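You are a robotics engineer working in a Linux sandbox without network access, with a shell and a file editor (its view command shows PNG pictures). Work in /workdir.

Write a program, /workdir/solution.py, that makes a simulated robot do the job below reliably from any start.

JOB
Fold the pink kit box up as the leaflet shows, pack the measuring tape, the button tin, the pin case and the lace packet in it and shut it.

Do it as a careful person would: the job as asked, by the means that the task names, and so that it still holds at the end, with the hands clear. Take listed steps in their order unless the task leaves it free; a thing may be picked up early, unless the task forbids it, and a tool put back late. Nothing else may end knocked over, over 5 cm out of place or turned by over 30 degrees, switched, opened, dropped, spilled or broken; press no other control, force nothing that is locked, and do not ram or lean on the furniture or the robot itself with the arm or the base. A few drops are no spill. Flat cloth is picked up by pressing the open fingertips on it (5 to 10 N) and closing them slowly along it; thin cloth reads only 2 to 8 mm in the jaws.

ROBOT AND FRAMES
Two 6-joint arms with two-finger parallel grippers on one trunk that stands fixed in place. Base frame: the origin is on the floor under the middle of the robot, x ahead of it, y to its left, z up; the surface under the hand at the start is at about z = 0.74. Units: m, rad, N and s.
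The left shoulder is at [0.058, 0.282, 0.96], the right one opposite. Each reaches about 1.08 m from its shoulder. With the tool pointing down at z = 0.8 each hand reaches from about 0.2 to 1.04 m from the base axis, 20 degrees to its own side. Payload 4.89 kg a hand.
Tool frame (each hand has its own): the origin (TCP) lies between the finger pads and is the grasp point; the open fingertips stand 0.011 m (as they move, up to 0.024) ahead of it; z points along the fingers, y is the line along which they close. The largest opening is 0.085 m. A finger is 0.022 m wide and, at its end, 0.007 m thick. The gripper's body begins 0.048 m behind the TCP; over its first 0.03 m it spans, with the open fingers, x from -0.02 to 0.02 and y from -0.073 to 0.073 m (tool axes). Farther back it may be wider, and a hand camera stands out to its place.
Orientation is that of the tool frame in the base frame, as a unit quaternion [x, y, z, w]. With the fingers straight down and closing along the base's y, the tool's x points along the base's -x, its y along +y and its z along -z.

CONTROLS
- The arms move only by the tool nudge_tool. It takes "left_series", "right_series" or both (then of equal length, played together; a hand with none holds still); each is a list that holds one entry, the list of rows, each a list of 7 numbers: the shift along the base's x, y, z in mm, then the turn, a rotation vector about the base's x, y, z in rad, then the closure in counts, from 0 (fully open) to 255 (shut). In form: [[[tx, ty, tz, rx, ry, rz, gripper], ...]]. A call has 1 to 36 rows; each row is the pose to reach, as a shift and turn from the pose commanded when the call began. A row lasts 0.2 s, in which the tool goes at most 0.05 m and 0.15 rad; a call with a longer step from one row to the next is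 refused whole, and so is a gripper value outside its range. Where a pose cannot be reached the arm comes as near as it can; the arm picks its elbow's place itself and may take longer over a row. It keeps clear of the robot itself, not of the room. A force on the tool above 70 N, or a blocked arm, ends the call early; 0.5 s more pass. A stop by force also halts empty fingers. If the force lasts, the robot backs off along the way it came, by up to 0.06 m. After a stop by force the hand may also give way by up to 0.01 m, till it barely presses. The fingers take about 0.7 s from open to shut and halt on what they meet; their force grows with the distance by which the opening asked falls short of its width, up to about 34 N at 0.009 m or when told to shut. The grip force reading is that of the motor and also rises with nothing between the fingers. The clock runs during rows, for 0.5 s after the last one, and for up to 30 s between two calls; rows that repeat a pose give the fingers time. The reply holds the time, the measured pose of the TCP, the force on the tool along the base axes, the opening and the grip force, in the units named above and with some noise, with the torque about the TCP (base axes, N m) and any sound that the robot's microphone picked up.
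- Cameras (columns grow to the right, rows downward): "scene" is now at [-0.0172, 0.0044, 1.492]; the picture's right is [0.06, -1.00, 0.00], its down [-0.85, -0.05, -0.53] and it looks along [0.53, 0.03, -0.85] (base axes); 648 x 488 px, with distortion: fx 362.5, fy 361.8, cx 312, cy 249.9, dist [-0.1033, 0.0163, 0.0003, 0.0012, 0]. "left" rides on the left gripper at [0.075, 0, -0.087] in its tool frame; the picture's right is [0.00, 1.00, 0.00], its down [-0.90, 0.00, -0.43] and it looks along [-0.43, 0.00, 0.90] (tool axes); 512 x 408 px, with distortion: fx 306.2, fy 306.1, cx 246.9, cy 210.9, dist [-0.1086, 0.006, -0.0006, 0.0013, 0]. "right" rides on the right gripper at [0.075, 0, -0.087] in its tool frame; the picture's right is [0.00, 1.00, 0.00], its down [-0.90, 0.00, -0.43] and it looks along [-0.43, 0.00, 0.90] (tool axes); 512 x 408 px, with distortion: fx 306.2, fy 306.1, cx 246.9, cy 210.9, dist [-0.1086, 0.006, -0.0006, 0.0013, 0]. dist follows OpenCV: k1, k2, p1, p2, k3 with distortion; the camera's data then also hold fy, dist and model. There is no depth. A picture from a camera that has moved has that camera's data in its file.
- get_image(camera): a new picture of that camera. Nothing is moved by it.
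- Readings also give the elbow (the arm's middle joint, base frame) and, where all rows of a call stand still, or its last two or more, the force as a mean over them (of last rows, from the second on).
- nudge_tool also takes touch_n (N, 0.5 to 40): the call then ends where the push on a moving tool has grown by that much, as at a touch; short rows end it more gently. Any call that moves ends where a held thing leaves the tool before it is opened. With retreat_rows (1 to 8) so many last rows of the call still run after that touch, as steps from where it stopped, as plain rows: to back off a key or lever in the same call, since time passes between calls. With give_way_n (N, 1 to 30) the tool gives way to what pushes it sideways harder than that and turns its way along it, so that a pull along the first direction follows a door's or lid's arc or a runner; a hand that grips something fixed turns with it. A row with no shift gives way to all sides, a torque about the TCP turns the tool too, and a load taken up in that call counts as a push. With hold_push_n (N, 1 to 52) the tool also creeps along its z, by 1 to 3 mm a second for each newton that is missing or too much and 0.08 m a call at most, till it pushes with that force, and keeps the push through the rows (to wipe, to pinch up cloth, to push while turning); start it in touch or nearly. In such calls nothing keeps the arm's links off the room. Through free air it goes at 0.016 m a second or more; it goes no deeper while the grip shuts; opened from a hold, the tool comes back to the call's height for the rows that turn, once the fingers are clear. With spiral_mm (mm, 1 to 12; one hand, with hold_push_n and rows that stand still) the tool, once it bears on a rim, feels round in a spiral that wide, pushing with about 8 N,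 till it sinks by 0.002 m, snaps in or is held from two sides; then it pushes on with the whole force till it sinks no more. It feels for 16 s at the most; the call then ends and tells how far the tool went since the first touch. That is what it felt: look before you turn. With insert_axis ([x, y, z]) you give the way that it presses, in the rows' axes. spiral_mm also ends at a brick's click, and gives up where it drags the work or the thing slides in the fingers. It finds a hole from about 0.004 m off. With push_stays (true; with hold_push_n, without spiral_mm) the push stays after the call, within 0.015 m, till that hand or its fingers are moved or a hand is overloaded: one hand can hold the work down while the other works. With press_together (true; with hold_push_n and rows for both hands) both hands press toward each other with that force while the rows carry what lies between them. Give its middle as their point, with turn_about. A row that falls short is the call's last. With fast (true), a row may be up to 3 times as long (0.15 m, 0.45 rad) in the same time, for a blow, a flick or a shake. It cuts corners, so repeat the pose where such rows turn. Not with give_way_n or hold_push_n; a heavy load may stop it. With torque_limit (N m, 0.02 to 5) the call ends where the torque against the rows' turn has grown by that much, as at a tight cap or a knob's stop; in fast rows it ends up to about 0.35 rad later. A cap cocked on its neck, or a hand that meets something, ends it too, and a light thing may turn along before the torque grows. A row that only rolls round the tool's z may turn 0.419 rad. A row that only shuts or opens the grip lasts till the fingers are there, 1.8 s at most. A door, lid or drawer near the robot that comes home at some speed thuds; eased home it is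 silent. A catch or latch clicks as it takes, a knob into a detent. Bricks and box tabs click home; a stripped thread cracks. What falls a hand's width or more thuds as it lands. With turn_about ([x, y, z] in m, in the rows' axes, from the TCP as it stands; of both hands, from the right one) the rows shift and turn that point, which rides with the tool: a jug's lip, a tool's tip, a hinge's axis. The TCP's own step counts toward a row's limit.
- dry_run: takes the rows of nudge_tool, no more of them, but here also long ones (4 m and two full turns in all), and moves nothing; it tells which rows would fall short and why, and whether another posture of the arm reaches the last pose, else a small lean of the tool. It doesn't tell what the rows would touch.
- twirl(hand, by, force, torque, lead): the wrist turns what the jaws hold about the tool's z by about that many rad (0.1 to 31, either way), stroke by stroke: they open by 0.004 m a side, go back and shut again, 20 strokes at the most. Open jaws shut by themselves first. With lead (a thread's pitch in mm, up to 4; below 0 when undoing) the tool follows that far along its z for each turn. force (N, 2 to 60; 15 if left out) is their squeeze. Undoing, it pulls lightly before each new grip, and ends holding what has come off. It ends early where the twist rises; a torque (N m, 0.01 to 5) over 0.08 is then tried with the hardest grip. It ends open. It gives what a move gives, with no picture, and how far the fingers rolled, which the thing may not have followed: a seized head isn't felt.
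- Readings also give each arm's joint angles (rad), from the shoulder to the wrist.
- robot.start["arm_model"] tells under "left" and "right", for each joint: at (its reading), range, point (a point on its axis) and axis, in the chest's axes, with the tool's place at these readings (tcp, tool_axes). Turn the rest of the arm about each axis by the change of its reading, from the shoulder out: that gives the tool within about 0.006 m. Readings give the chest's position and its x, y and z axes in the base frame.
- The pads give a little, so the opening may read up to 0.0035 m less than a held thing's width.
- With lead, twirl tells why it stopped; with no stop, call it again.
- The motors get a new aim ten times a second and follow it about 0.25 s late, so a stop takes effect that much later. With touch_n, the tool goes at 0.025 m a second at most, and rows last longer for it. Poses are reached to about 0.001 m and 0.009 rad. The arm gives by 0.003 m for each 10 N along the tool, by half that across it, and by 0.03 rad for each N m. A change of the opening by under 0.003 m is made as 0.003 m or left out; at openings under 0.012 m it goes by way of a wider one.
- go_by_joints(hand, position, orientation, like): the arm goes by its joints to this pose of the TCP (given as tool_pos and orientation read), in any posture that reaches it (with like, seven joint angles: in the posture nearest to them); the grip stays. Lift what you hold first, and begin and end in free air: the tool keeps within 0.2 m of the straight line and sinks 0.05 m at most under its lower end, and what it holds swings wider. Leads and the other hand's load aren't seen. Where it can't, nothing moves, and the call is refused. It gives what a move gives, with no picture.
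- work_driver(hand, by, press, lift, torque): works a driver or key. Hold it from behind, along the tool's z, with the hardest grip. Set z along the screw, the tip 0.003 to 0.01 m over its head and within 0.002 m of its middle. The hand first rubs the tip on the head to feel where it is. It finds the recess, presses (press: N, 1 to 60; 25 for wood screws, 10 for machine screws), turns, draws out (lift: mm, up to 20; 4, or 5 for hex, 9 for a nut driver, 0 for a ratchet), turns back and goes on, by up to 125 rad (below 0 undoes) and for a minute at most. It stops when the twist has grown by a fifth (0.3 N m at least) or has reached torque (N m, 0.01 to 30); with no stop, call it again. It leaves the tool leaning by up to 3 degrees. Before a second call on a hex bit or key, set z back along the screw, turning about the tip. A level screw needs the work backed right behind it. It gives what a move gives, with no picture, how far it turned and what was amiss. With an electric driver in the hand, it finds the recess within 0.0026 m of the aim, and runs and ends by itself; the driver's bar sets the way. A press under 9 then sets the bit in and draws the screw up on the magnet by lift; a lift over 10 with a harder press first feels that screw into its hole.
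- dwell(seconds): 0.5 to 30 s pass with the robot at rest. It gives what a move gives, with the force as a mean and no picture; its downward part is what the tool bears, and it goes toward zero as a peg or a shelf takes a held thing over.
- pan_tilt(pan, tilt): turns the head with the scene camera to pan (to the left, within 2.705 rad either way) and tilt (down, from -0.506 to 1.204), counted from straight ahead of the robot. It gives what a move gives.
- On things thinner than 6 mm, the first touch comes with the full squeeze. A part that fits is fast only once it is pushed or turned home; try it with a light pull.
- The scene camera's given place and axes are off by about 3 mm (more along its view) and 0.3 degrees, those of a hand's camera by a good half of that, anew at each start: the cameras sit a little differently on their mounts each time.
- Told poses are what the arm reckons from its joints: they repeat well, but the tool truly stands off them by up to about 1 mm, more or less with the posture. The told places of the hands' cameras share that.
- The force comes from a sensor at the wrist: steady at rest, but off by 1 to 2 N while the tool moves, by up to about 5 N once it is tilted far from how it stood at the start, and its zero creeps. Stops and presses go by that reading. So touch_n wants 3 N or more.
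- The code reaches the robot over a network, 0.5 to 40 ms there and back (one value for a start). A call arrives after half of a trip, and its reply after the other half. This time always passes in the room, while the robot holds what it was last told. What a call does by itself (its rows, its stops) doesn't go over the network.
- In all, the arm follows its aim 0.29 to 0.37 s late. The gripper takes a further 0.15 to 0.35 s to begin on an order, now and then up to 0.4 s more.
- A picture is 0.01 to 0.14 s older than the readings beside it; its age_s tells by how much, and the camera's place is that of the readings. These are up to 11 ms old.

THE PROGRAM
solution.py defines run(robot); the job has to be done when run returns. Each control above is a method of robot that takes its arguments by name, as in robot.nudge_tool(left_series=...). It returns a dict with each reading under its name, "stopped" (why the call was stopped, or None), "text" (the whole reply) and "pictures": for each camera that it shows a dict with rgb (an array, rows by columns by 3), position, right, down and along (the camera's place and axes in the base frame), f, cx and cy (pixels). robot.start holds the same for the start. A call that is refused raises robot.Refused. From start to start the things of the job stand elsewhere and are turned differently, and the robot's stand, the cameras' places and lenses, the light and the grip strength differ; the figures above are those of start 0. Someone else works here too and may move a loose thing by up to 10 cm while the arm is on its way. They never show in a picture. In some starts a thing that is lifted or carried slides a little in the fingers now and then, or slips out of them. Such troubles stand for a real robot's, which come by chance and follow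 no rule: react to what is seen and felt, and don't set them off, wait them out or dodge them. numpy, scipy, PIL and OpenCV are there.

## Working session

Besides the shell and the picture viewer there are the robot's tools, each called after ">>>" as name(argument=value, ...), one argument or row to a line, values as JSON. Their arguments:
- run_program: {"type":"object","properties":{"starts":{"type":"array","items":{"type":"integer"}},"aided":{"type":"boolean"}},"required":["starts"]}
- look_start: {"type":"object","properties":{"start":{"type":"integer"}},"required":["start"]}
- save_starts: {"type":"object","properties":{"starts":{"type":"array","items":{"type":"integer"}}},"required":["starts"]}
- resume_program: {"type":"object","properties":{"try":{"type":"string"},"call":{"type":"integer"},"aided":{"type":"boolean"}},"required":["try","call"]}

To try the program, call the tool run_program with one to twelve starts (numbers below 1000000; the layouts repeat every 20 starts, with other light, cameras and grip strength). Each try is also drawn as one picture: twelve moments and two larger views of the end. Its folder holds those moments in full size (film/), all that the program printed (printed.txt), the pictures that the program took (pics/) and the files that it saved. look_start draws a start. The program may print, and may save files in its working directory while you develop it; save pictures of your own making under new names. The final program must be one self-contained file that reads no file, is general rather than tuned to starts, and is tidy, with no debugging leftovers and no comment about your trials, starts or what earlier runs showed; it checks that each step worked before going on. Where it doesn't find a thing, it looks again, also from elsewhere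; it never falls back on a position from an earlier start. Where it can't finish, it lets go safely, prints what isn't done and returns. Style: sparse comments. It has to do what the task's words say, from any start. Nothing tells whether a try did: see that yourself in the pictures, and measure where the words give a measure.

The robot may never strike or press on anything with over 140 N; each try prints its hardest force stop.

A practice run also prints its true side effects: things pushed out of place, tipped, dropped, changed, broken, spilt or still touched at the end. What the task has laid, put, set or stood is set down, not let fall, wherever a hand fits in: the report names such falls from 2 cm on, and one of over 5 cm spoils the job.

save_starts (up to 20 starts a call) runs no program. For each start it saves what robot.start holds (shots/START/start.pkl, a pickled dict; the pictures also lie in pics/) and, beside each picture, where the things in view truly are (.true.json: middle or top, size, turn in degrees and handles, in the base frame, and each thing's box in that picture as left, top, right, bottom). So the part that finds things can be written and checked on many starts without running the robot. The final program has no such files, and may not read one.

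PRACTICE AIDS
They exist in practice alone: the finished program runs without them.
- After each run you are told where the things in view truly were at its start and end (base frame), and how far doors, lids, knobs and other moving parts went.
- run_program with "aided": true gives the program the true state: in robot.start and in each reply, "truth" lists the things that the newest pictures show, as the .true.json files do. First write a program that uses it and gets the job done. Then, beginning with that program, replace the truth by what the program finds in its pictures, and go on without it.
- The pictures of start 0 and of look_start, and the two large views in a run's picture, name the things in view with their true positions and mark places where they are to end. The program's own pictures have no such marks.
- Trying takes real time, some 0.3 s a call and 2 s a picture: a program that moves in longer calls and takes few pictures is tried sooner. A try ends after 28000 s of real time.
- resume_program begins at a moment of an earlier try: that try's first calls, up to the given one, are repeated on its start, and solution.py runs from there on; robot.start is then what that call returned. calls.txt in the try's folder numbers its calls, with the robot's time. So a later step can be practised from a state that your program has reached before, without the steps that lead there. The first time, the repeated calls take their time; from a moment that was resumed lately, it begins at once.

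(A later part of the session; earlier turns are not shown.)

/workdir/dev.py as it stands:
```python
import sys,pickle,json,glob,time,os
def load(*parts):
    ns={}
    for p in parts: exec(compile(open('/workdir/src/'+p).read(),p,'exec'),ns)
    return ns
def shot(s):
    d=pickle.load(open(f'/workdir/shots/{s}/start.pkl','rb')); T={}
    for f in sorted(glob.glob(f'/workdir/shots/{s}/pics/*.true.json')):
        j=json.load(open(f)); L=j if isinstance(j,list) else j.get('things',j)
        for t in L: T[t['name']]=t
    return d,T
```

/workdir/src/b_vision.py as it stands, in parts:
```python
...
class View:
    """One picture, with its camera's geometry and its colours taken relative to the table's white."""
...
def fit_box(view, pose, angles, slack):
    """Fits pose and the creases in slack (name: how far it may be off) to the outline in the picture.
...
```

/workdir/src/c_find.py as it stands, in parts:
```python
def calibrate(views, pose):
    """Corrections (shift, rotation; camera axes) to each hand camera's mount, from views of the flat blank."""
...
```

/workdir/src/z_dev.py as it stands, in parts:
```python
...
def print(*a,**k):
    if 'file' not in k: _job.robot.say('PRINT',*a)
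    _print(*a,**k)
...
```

>>> run_program(
  starts=[3,13],
  aided=true,
)

```text
start 3: the program ran to its end; ended at 455 s after 236 calls; force stops 0; side effects: none; picture: runs/047_start3/film.png
truly, at the start (base frame, m): pink kit box middle [0.458, 0.141, 0.741], turned -8.0 degrees; measuring tape middle [0.609, -0.17, 0.752], turned 117.0 degrees; pink kit box inside top [0.459, 0.142, 0.743], turned -8.0 degrees; button tin middle [0.53, -0.177, 0.754], turned 89.0 degrees; pin case middle [0.457, -0.191, 0.753], turned 101.0 degrees; lace packet middle [0.384, -0.198, 0.752], turned 94.0 degrees; notions tray middle [0.495, -0.184, 0.745], turned 97.0 degrees; folded yellow t-shirt middle [0.662, -0.494, 0.771], turned -89.0 degrees; pink kit box right back ear middle [0.588, 0.228, 0.741], turned to 0.0 degrees (shut 90.0, open 0.0); folded yellow t-shirt middle [0.672, -0.49, 0.75], turned -91.0 degrees; pink kit box right lid wing middle [0.593, 0.332, 0.741], turned to 0.0 degrees (shut 90.0, open 0.0); pink kit box right side middle [0.573, 0.124, 0.741], turned to 0.0 degrees (shut 90.0, open 0.0); pink kit box back wall middle [0.474, 0.245, 0.741], turned to -0.0 degrees (shut 90.0, open 0.0); pink kit box lid middle [0.488, 0.345, 0.741], turned to 0.0 degrees (shut 90.0, open 0.0); box leaflet middle [0.878, 0.009, 0.873], turned -75.0 degrees; pink kit box right front ear middle [0.557, 0.018, 0.741], turned to -0.0 degrees (shut 90.0, open 0.0)
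truly, at the end (base frame, m): pink kit box middle [0.499, 0.118, 0.741], turned -1.0 degrees; pink kit box inside top [0.499, 0.12, 0.743], turned -1.0 degrees; notions tray middle [0.495, -0.184, 0.745], turned 97.0 degrees; pink kit box wall top middle [0.498, 0.04, 0.79], turned to 88.3 degrees (shut 90.0, open 0.0); pink kit box front wall middle [0.498, 0.037, 0.766], turned to 89.4 degrees (shut 90.0, open 0.0); pink kit box back wall middle [0.501, 0.201, 0.766], turned to 87.5 degrees (shut 90.0, open 0.0); pink kit box inner wall middle [0.498, 0.044, 0.766], turned to 90.8 degrees (shut 90.0, open 0.0); pink kit box lid flap middle [0.498, 0.048, 0.766], turned to 85.7 degrees (shut 90.0, open 0.0); pink kit box left front ear middle [0.435, 0.041, 0.766], turned to 89.6 degrees (shut 90.0, open 0.0); pink kit box left back ear middle [0.436, 0.198, 0.766], turned to 89.4 degrees (shut 90.0, open 0.0); thumb nut middle [0.64, 0.617, 0.75], turned -90.0 degrees; pink kit box lid middle [0.499, 0.125, 0.787], turned to 94.0 degrees (shut 90.0, open 0.0); thumb nut middle [0.607, 0.663, 0.75], turned -90.0 degrees; crank grip middle [0.698, 0.625, 0.762], turned -90.0 degrees; pink kit box left lid wing middle [0.414, 0.124, 0.769], turned to 94.8 degrees (shut 90.0, open 0.0); pink kit box right lid wing middle [0.585, 0.121, 0.769], turned to 95.1 degrees (shut 90.0, open 0.0)
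truly, parts that move: pink kit box right back ear turns from 90 (shut) to 0 (open) degrees: 0 at the start, -32.4 to 155.8 on the way, 89.4 at the end; pink kit box right lid wing turns from 90 (shut) to 0 (open) degrees: 0 at the start, 0 to 166.5 on the way, 95.1 at the end; pink kit box right side turns from 90 (shut) to 0 (open) degrees: 0 at the start, 0 to 147.9 on the way, 89.7 at the end; pink kit box back wall turns from 90 (shut) to 0 (open) degrees: -0 at the start, -0.2 to 90.5 on the way, 87.5 at the end; pink kit box lid turns from 90 (shut) to 0 (open) degrees: 0 at the start, -0.2 to 94 on the way, 94 at the end; pink kit box right front ear turns from 90 (shut) to 0 (open) degrees: -0 at the start, -32.5 to 154.3 on the way, 89.6 at the end; pink kit box lid flap turns from 90 (shut) to 0 (open) degrees: 0 at the start, 0 to 118.7 on the way, 85.7 at the end; pink kit box left lid wing turns from 90 (shut) to 0 (open) degrees: 0 at the start, 0 to 166 on the way, 94.8 at the end
The box is folded, packed and shut.

start 13: the program ran to its end; ended at 406 s after 192 calls; force stops 0; side effects: none; picture: runs/047_start13/film.png
truly, at the start (base frame, m): pink kit box middle [0.393, 0.189, 0.741], turned -11.0 degrees; measuring tape middle [0.58, -0.141, 0.752], turned 118.0 degrees; pink kit box inside top [0.393, 0.191, 0.743], turned -11.0 degrees; button tin middle [0.501, -0.149, 0.754], turned 90.0 degrees; pin case middle [0.429, -0.164, 0.753], turned 102.0 degrees; lace packet middle [0.355, -0.173, 0.752], turned 95.0 degrees; box leaflet middle [0.673, 0.167, 0.873], turned -85.0 degrees; pink kit box right back ear middle [0.527, 0.27, 0.741], turned to 0.0 degrees (shut 90.0, open 0.0); pink kit box right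 lid wing middle [0.538, 0.374, 0.741], turned to 0.0 degrees (shut 90.0, open 0.0); pink kit box right side middle [0.506, 0.167, 0.741], turned to 0.0 degrees (shut 90.0, open 0.0); pink kit box back wall middle [0.414, 0.293, 0.741], turned to -0.0 degrees (shut 90.0, open 0.0); pink kit box lid middle [0.434, 0.392, 0.741], turned to 0.0 degrees (shut 90.0, open 0.0); notions tray middle [0.466, -0.157, 0.745], turned 98.0 degrees; pink kit box lid flap middle [0.453, 0.486, 0.741], turned to 0.0 degrees (shut 90.0, open 0.0); folded yellow t-shirt middle [0.562, -0.445, 0.771], turned -89.0 degrees; pink kit box right front ear middle [0.485, 0.061, 0.741], turned to -0.0 degrees (shut 90.0, open 0.0)
truly, at the end (base frame, m): pink kit box middle [0.462, 0.012, 0.742], turned 17.0 degrees; measuring tape middle [0.58, -0.141, 0.752], turned 118.0 degrees; pink kit box inside top [0.461, 0.013, 0.743], turned 17.0 degrees; button tin middle [0.501, -0.149, 0.754], turned 90.0 degrees; pin case middle [0.429, -0.164, 0.753], turned 102.0 degrees; lace packet middle [0.355, -0.173, 0.752], turned 95.0 degrees; pink kit box right lid wing middle [0.501, 0.243, 0.742], turned to 0.4 degrees (shut 90.0, open 0.0); notions tray middle [0.466, -0.157, 0.745], turned 98.0 degrees; pink kit box lid flap middle [0.372, 0.3, 0.742], turned to 0.0 degrees (shut 90.0, open 0.0); pink kit box lid middle [0.401, 0.208, 0.741], turned to 0.0 degrees (shut 90.0, open 0.0); folded yellow t-shirt middle [0.562, -0.445, 0.771], turned -89.0 degrees; pink kit box wall top middle [0.485, -0.064, 0.79], turned to 89.1 degrees (shut 90.0, open 0.0); box leaflet middle [0.673, 0.167, 0.873], turned -85.0 degrees; pink kit box left front ear middle [0.426, -0.082, 0.766], turned to 89.6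 degrees (shut 90.0, open 0.0); folded yellow t-shirt middle [0.572, -0.441, 0.75], turned -91.0 degrees; pink kit box right back ear middle [0.5, 0.108, 0.766], turned to 83.9 degrees (shut 90.0, open 0.0)
truly, parts that move: pink kit box right back ear turns from 90 (shut) to 0 (open) degrees: 0 at the start, -49.8 to 154.3 on the way, 83.9 at the end; pink kit box right lid wing turns from 90 (shut) to 0 (open) degrees: 0 at the start, 0 to 0.4 on the way, 0.4 at the end; pink kit box right side turns from 90 (shut) to 0 (open) degrees: 0 at the start, 0 to 152.3 on the way, 89.8 at the end; pink kit box back wall turns from 90 (shut) to 0 (open) degrees: -0 at the start, -0.2 to 0.4 on the way, -0.1 at the end; pink kit box lid turns from 90 (shut) to 0 (open) degrees: 0 at the start, -0.2 to 0.2 on the way, 0 at the end; pink kit box lid flap turns from 90 (shut) to 0 (open) degrees: 0 at the start, 0 to 0 on the way, 0 at the end; pink kit box right front ear turns from 90 (shut) to 0 (open) degrees: -0 at the start, -49.9 to 153.4 on the way, 89.6 at the end; pink kit box left lid wing turns from 90 (shut) to 0 (open) degrees: 0 at the start, 0 to 6.5 on the way, 0.7 at the end
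near wing: out of reach
near wing: not right yet
near wing: not right yet
near wing: not right yet
near wing: not right yet
Stopped: near wing keeps going wrong. Not done: near wing, far wing, flap, raise lid, lace packet, pin case, button tin, measuring tape, shut lid.
```

```bash
cd /workdir && cut -c1-190 runs/047_start3/dev.txt; echo; cut -c1-190 runs/047_start13/dev.txt
```

```text
12 21 see True 203 [455.8 139.1  -8.7] [-2.2 -1.9 -0.7]
12 21 see True 230 [457.4 141.   -8.5] [-0.6 -0.  -0.5]
12 21 == first side real 34
15 27 see True 197 [457.5 140.9  -8.6] [-0.5 -0.1 -0.6]
18 31 see True 208 [457.6 140.9  -8.5] [-0.4 -0.1 -0.5]
30 57 see True 221 [460.9 140.   -9.4] [-1.1 -0.  -0.4] ns*=102/130 nfe=-14/-22 nbe=-12/-22
30 57 == second side real 99
42 82 see True 233 [458.1 140.4  -8.3] [-0.9  0.4 -0.3] ns=103/130 nfe=-14/-22 nbe=-11/-22 fs*=85/85
42 82 == back ears real 148
50 103 see True 170 [459.2 139.7  -8.4] [-0.8 -0.3 -0.4] ns=103/83 nfe=-14/-22 nbe*=85/86 fbe*=82/85
50 103 == front ears real 189
53 111 see True 111 [458.7 140.4  -8.3] [-1.3  1.4 -0.3] ns=103/83 nfe=-9/-22
56 114 see True 137 [459.2 140.1  -8.3] [-0.8  1.1 -0.3] ns=103/83 nfe=-8/-22
68 144 see True 117 [458.8 140.7  -8.5] [-1.2  0.7 -0.5] ns=103/88 nfe*=85/86 ffe*=84/84
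68 144 == front wall real 264
77 164 ! ['stopped in row 11 (right hand): the held thing left the tool; the commanded pose is now the measured one']
80 177 ! ['stopped in row 3 (right hand): the held thing left the tool; the commanded pose is now the measured one']
82 180 ! ['heard: click, click']
84 183 see True 126 [459.  138.6  -8.8] [-2.   1.6  0.2] ffe=82/90 fw*=89/89 wt*=90/88 iw*=90/91
84 183 == far wing real 331
87 191 see True 107 [458.8 138.5  -8.8] [-1.2  0.5  0.2]
90 195 see True 150 [458.8 138.7  -8.8] [-2.2  0.7  0.2]
102 219 see True 147 [460.4 138.8  -8.2] [-0.6 -0.2 -0.2] fwg*=97/96
102 219 == near wing real 393
105 227 see True 187 [460.8 138.5  -8.3] [-0.2  0.5 -0.3] ffe=79/90
113 242 see True 191 [497.  118.2  -0.4] [-1.   0.2 -0.4] nbe=79/85 ffe=79/90
116 249 see True 112 [497.6 117.9  -0.3] [-0.4 -0.1 -0.3] nbe=79/85
119 252 see True 140 [497.1 118.   -0.4] [-0.9 -0.  -0.4] nbe=79/85
131 277 see True 146 [497.1 118.1  -1. ] [-0.9  0.1 -0. ] nbe=78/85 nwg*=97/96
131 277 == flap real 495
134 284 see True 105 [497.1 117.3  -1. ] [-0.9  0.3  0. ] nbe=78/85
137 288 see True 125 [496.7 117.9  -1. ] [-1.3 -0.1  0. ] nbe=78/85 fbe=79/85
148 310 see True 120 [496.8 117.9  -0.9] [-1.2 -0.1  0.1] nbe=79/85 fbe=79/85 f*=60/59
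148 310 == raise lid real 563
151 317 see True 162 [497.6 117.7  -1. ] [-0.4  0.7 -0. ] nbe=78/85 ffe=79/90
154 320 see True 159 [497.6 117.8  -1. ] [-0.4  0.8 -0. ] nfe=85/90 nbe=79/85 ffe=78/90
162 336 see True 174 [498.1 117.2  -1. ] [-0.9 -0.8 -0. ] nfe=84/90 nbe=79/86 ffe=82/90 bw*=29/28
162 336 == lace packet real 626
165 343 item lace packet [ 383. -193.    4.] 0.85 (array([  -1.,    5., -180.]), 0.752, 0) box [-109.6 -312.2]
170 351 item lace packet [461.7  88.8   0. ] 0.78 (array([  -0.3,    0.8, -179. ]), 0.814, 0) box [-35.9 -29. ]
175 358 item lace packet [460.8  91.8   0. ] 0.82 (array([  -1.2,    0.8, -179. ]), 0.751, 0) box [-36.9 -26. ]
175 358 == pin case real 663
177 360 item pin case [ 456. -189.   14.] 0.76 (array([  -1.,    2., -177.]), 0.753, 0) box [ -36.7 -306.9]
182 369 item pin case [532.6  87.5  -2. ] 0.51 (array([  -0.4,    1.5, -181. ]), 0.814, 0) box [ 35. -29.]
187 376 item pin case [532.6  87.5  -2. ] 0.80 (array([  -0.4,    0.5, -181. ]), 0.752, 0) box [ 35. -29.]
187 376 == button tin real 696
189 378 item button tin [ 530. -175.    0.] 0.60 (array([   0.,    2., -179.]), 0.754, 0) box [  37.1 -291.5]
194 387 item button tin [463.9 160.8   0. ] 0.35 (array([  -0.1,    2.8, -179. ]), 0.816, 0) box [-35.  43.]
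199 394 item button tin [463.9 159.8   0. ] 0.37 (array([  -0.1,    0.8, -179. ]), 0.753, 0) box [-35.  42.]
199 394 == measuring tape real 724
201 397 item measuring tape [ 608. -166.    0.] 0.83 (array([  -1.,    4., -207.]), 0.752, 0) box [ 114.9 -281.2]
206 405 item measuring tape [530.8 148.5   0. ] 0.49 (array([  -1.2,   -0.5, -207. ]), 0.814, 0) box [32.1 32. ]
211 412 item measuring tape [531.9 156.6   0. ] 0.83 (array([  -0.1,    2.6, -208. ]), 0.751, 0) box [33. 40.]
211 412 == shut lid real 754
214 418 see True 203 [497.6 117.9  -1.1] [-1.4 -0.1 -0.1] nbe=79/86 fbe=80/85
229 444 ! ['stopped in row 3 (left hand): the held thing left the tool; the commanded pose is now the measured one']
235 452 see True 132 [499.5 118.7  -1.1] [ 0.5  0.7 -0.1] nfe=84/90 nbe=77/89 f*=86/86 bw*=87/88 l*=95/94
235 452 PRINT The box is folded, packed and shut.

12 21 see True 214 [392.3 189.1 -11.5] [-0.7  0.1 -0.5]
24 42 see True 226 [392.4 189.4 -11.5] [-0.6  0.4 -0.5]
36 62 see True 224 [392.5 189.3 -11.5] [-0.5  0.3 -0.5]
36 62 == first side real 94
39 68 see True 168 [393.  186.8 -11.5] [-0.  -2.2 -0.5]
42 72 see True 174 [393.3 186.6 -11.6] [ 0.3 -2.4 -0.6]
54 98 see True 193 [395.1 187.8 -10.6] [-0.9 -2.2  0.4] ns*=89/87
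54 98 == second side real 160
57 105 see True 247 [395.  190.5 -10.7] [-1.  -0.5  0.3]
65 121 see True 244 [389.3 116.7  23.9] [-0.7 -1.3 -0.1]
68 127 see True 214 [389.3 117.   24. ] [-0.7 -1.  -0. ]
71 130 see True 225 [389.4 117.   24. ] [-0.6 -1.   0. ]
82 156 see True 241 [388.7 116.3  24.4] [-0.3 -0.7 -0.6] fs*=87/88
82 156 == back ears real 253
90 177 see True 213 [390.2 115.7  24.1] [-0.8 -1.3  0.1] nbe*=86/87 fbe*=83/84
90 177 == front ears real 292
93 184 see True 246 [390.5 115.6  24.2] [-0.5 -0.4  0.2]
101 201 see True 240 [389.1 136.1   0.4] [-0.9  0.1  0.4]
104 206 see True 144 [389.3 136.1   0.5] [-0.7  0.1  0.5]
107 210 see True 178 [389.3 134.7   0.5] [-0.7 -1.3  0.5]
119 239 see True 135 [389.7 136.4   0.4] [-0.3 -0.6  0.4] nfe*=85/85 ffe*=81/84
119 239 == front wall real 399
128 261 ! ['stopped in row 18 (right hand): the held thing left the tool; the commanded pose is now the measured one']
130 269 ! ['stopped in row 6 (right hand): the held thing left the tool; the commanded pose is now the measured one']
133 276 ! ['heard: click, click']
135 279 see True 134 [392.4 131.2   0. ] [ 1.4 -2.8  0. ] nfe=84/90 ffe=84/90 fw*=91/89 wt*=98/89 iw*=90/90
135 279 == near wing real 487
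138 286 see True 197 [390.9 134.6   0.1] [-0.1 -0.4  0.1] ffe=79/90 wt=98/89
146 302 see True 206 [460.3  15.5  18.1] [-0.7 -0.5  0.1] ffe=78/90 wt=98/89
149 308 see True 108 [459.8  15.7  18. ] [-1.2 -0.3  0. ] wt=98/89
152 311 see True 150 [460.1  15.9  18. ] [-0.9 -0.1  0. ] nbe=81/86
160 324 ! ["left hand out of reach, approached as far as the arm can: row 4 (row 4: the arm would meet the robot's body; s"]
160 324 PRINT near wing: out of reach
164 333 see True 198 [459.7  12.7  17.2] [-1.3 -1.3  0.2] nfe=78/90 nbe=81/86 wt=98/89 nwg*=37
167 339 see True 111 [459.7  12.7  17.1] [-1.3 -1.3  0.1] nbe=81/86 wt=98/89 nwg=37/1
170 342 see True 144 [459.6  12.8  17.1] [-1.4 -1.2  0.1] nbe=80/86 nwg=38/1
175 357 see True 127 [459.5  12.8  17.1] [-1.5 -1.2  0.1] nbe=80/86 nwg*=52/1
175 357 PRINT near wing: not right yet
180 371 see True 125 [459.2  12.9  17.1] [-1.8 -1.1  0.1] nbe=81/86 nwg*=54/1
180 371 PRINT near wing: not right yet
185 385 see True 123 [459.9  13.   17.2] [-1.1 -1.   0.2] nbe=81/86 nwg*=55/1
185 385 PRINT near wing: not right yet
190 399 see True 122 [460.1  13.1  17.1] [-0.9 -0.9  0.1] nbe=81/86 nwg*=55/1
190 399 PRINT near wing: not right yet
190 399 PRINT Stopped: near wing keeps going wrong. Not done: near wing, far wing, flap, raise lid, lace packet, pin case, button tin, measuring tape, shut lid.
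```

View /workdir/runs/047_start3/film.png

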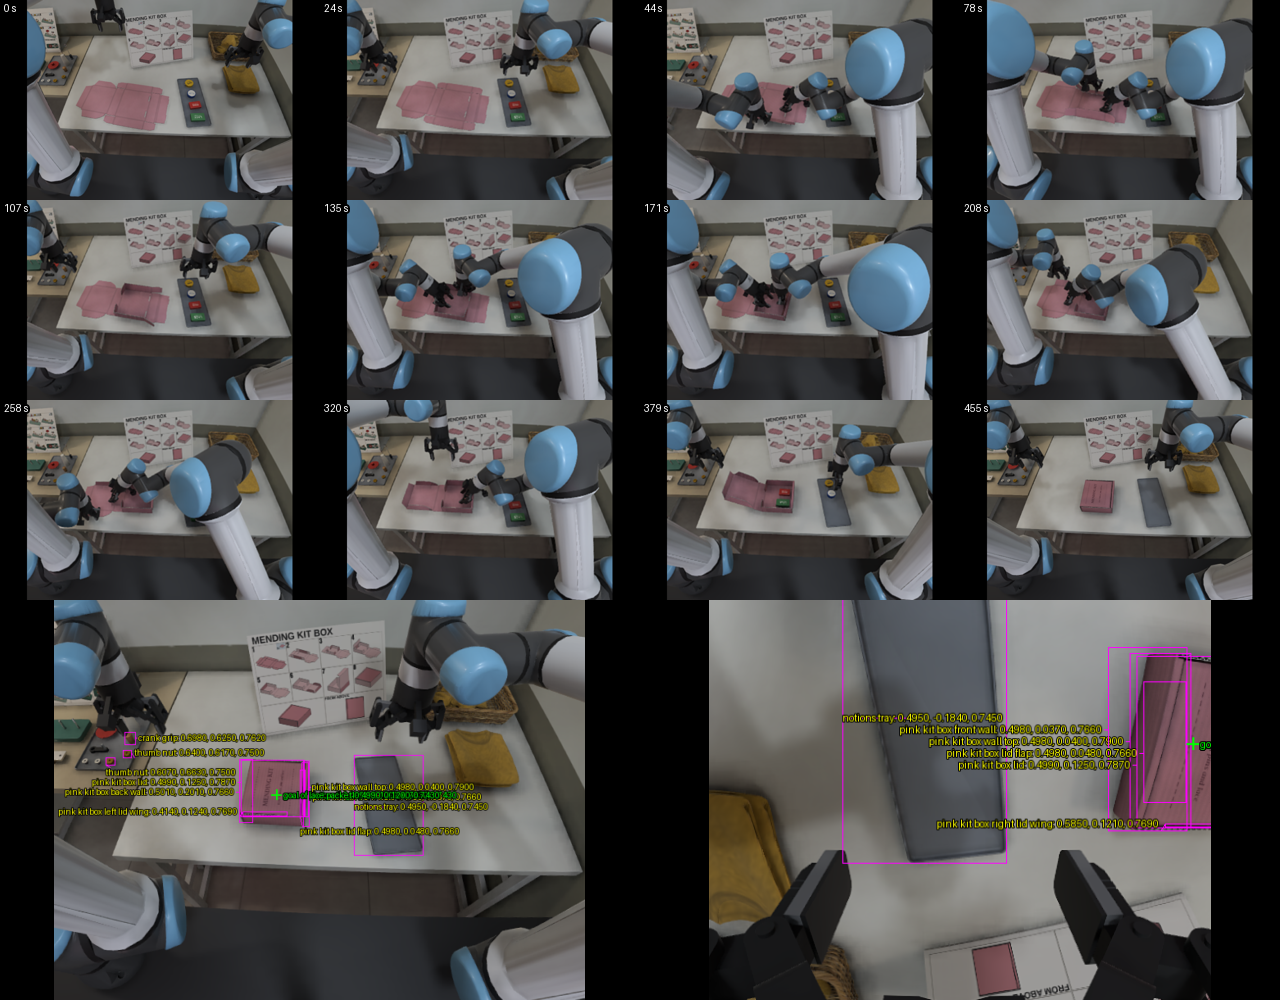

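```bash
cd /workdir && sed -n 14,44p runs/047_start3/moves.txt | cut -c1-170; cat > t7.py <<'E'
from dev import *
globals().update(load('a_base.py','b_vision.py','c_find.py'))
np.set_printoptions(precision=2,suppress=True,linewidth=200)
import inspect
for run in ('047_start13','047_start3'):
    fs=sorted(glob.glob(f'runs/{run}/v*.pkl'))[:5]; views=[]
    for f,h in zip(fs,['right']*2+['left']*3):
        pic,T=pickle.load(open(f,'rb')); views.append((h,View(pic)))
    b=T['pink kit box']; pose=np.array([b['centre'][0]*1000,b['centre'][1]*1000,b['yaw']])
    for h,v in views:
        p,_,n=fit_box(v,pose,{},{}); print(h,p-pose,n)
    print(calibrate(views,p))
    ims=[]
    for h,v in views:
        im=np.clip(v.rgb*200,0,255).astype(np.uint8); im[v.pink]=im[v.pink]//2+np.array([120,0,120],np.uint8); ims.append(im)
    if '13' in run: cv2.imwrite('/tmp/a.png',np.vstack([np.hstack(ims[:3]),np.hstack(ims[3:]+[ims[0]*0])])[...,::-1])
E
python t7.py
```

```text
16 28.5 hold r[ -0.  -45.2  12.4] F[-0.5  0.1  1.8] o60.1 fw=-0 wt=-0 iw=0 nfe=-0 ffe=-0 ns=0 fs=0 bw=-0 nbe=0 fbe=0
17 31.0 hold r[  0.3 -44.5   7.3] F[-3.8  0.2 39.6] o65.1 fw=0 wt=-0 iw=-0 nfe=0 ffe=0 ns=0 fs=0 bw=0 nbe=0 fbe=0
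18 31 see True 208 [457.6 140.9  -8.5] [-0.4 -0.1 -0.5]
19 33.1 feel_table l[-107.1   27.9   19.4] F[0.2 0.6 0.4] o40.6 ns=0 fw=0 wt=-0 nbe=0 iw=-0 nfe=0 ffe=0 fs=0 bw=0 nwg=0
20 34.7 feel_table l[-106.2   27.8    2.4] F[-0.7  0.7  4.1] o40.6 ns=0 fw=0 wt=-0 nbe=0 iw=-0 nfe=0 ffe=0 fs=0 bw=0 nwg=0
21 36.0 lift_edge l[-155.8   27.3    9.2] F[ 0.6  0.1 -0.2] o40.6 fw=0 ns=0 wt=-0 nbe=0 iw=-0 nfe=0 ffe=0 fs=0 bw=0 nwg=0
22 36.8 lift_edge l[-156.3   27.     3.1] F[ 0.3 -0.3  1.2] o40.6 fw=0 ns=0 wt=-0 nbe=0 iw=-0 nfe=0 ffe=0 fs=0 bw=0 nwg=0
23 37.8 lift_edge l[-156.6   26.8    1.3] F[ 0.7 -0.4  0.6] o40.6 fw=0 ns=0 wt=-0 nbe=0 iw=-0 nfe=0 ffe=0 fs=0 bw=0 nwg=0
24 39.6 lift_edge l[-151.    26.6    0.9] F[-8.   0.7  2.4] o40.6 ns=0 fw=0 wt=-0 nbe=0 iw=-0 nfe=0 ffe=0 fs=0 bw=0 nwg=0
25 40.8 lift_edge l[-149.4   27.2    0.9] F[-14.6   1.4   4. ] o40.6 ns=0 fw=0 wt=-0 nbe=0 iw=-0 nfe=0 ffe=0 fs=0 bw=0 nwg=0
26 44.4 lift_edge l[-131.7   27.8   28.7] F[-11.2   2.1   5.1] o41.0 ns=47 fw=0 wt=-0 nbe=0 iw=-0 nfe=0 ffe=0 fs=0 bw=0 nwg=0
27 52.2 fold l[-66.6  27.2  19.2] F[-4.2 -0.   9.5] o41.0 ns=151 fw=0 nbe=-47 wt=-0 nfe=-47 iw=-0 bw=0 ffe=0 fs=0 nwg=0
28 54.5 fold l[-126.7   27.7   79.8] F[ 0.7 -0.1  0.6] o39.8 fw=0 wt=-0 ns=130 nfe=-22 iw=-0 nbe=-22 ffe=0 fs=0 bw=0 fbe=0
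29 56.7 look l[ 47.8  24.5 226.8] F[ 1.1  0.2 -0.3] o85.0 fw=0 wt=-0 ns=130 nfe=-22 iw=-0 ffe=0 fs=0 bw=0 nbe=-22 fbe=0
30 57 see True 221 [460.9 140.   -9.4] [-1.1 -0.  -0.4] ns*=102/130 nfe=-14/-22 nbe=-12/-22
30 57 == second side real 99
31 58.7 feel_table l[106.4  27.4  19.4] F[0.3 0.4 1. ] o40.2 fs=0 fw=0 wt=-0 fbe=0 ns=130 nfe=-22 iw=-0 ffe=0 bw=0 nbe=-22
32 60.3 feel_table l[106.4  27.1   2.5] F[-2.1  0.4  5.3] o40.6 fs=0 fw=0 wt=-0 fbe=0 ns=130 nfe=-22 iw=-0 ffe=0 bw=0 nbe=-22
33 61.5 lift_edge l[156.   28.3   9. ] F[ 0.6 -0.5  0.3] o40.2 fw=0 fs=0 wt=-0 fbe=0 ns=130 nfe=-22 iw=-0 ffe=0 bw=0 nbe=-22
34 62.3 lift_edge l[155.6  28.1   3.2] F[-0.2 -0.2  0.9] o40.2 fs=0 fw=0 wt=-0 fbe=0 ns=130 nfe=-22 iw=-0 ffe=0 bw=0 nbe=-22
35 63.3 lift_edge l[155.8  28.    0.9] F[ 0.3 -0.   0.7] o40.2 fs=0 fw=0 wt=-0 fbe=0 ns=130 nfe=-22 iw=-0 ffe=0 bw=0 nbe=-22
36 65.2 lift_edge l[150.9  29.3   2.3] F[10.1  1.5  0.2] o40.2 fs=1 fw=0 wt=-0 fbe=0 ns=130 nfe=-22 iw=-0 ffe=0 bw=0 nbe=-22
37 66.2 lift_edge l[150.   29.4   2.3] F[12.7  3.4  0.5] o41.0 fs=1 fw=0 wt=-0 fbe=0 ns=130 nfe=-22 iw=-0 ffe=0 bw=0 nbe=-22
38 69.8 lift_edge l[133.8  27.6  33.2] F[13.2  1.   7. ] o41.0 fs=46 fw=0 wt=-0 ns=130 fbe=0 nfe=-22 iw=-0 ffe=0 bw=0 nbe=-22
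39 77.6 fold l[68.8 26.9 21.8] F[ 5.3 -0.5 11.5] o41.3 fs=148 fw=0 fbe=-32 wt=-0 ns=130 ffe=-32 nfe=-22 iw=-0 bw=0 nbe=-22
40 79.8 fold l[126.8  27.6  80.8] F[ 0.7  0.2 -0.9] o40.2 fw=0 wt=-0 fs=85 ns=130 nfe=-22 iw=-0 ffe=-14 fbe=-14 bw=0 nbe=-22
41 82.5 look l[ 48.6  24.5 226. ] F[ 1.  -0.   0.1] o85.0 fw=0 wt=-0 ns=130 nfe=-22 iw=-0 fs=85 ffe=-14 bw=0 nbe=-22 fbe=-14
42 82 see True 233 [458.1 140.4  -8.3] [-0.9  0.4 -0.3] ns=103/130 nfe=-14/-22 nbe=-11/-22 fs*=85/85
42 82 == back ears real 148
43 84.7 fold_ears l[  0.4  99.4 113.6] F[ 0.2 -0.2  0.8] o0.0 fw=0 wt=-0 ns=130 nfe=-22 iw=-0 fs=85 ffe=-14 bw=0 nbe=-22 fbe=-14
44 90.7 fold_ears l[64.5 49.2 10. ] F[-0.2  0.7  0. ] o0.0 fbe=156 fw=0 fs=83 wt=-0 bw=0 ns=123 nfe=-22 iw=-0 ffe=-14 nbe=-22
right [ 0.19 -2.01 -0.53] 198
right [0. 0. 0.] 0
left [-0.14 -1.64 -0.49] 161
left [-0.98 -0.66 -0.49] 167
left [-0.65  0.15 -0.52] 213
None
right [-1.33 -0.48 -0.38] 208
right [-0.86 -0.86 -0.33] 199
left [-2.05 -0.61 -0.56] 158
left [ 0.84 -1.5  -0.45] 157
left [-2.19 -1.86 -0.68] 205
{'left': array([ 1.15,  0.21,  1.54,  0.  , -0.  ,  0.  ]), 'right': array([-0.1 ,  1.18,  0.56, -0.  ,  0.  , -0.  ])}
```

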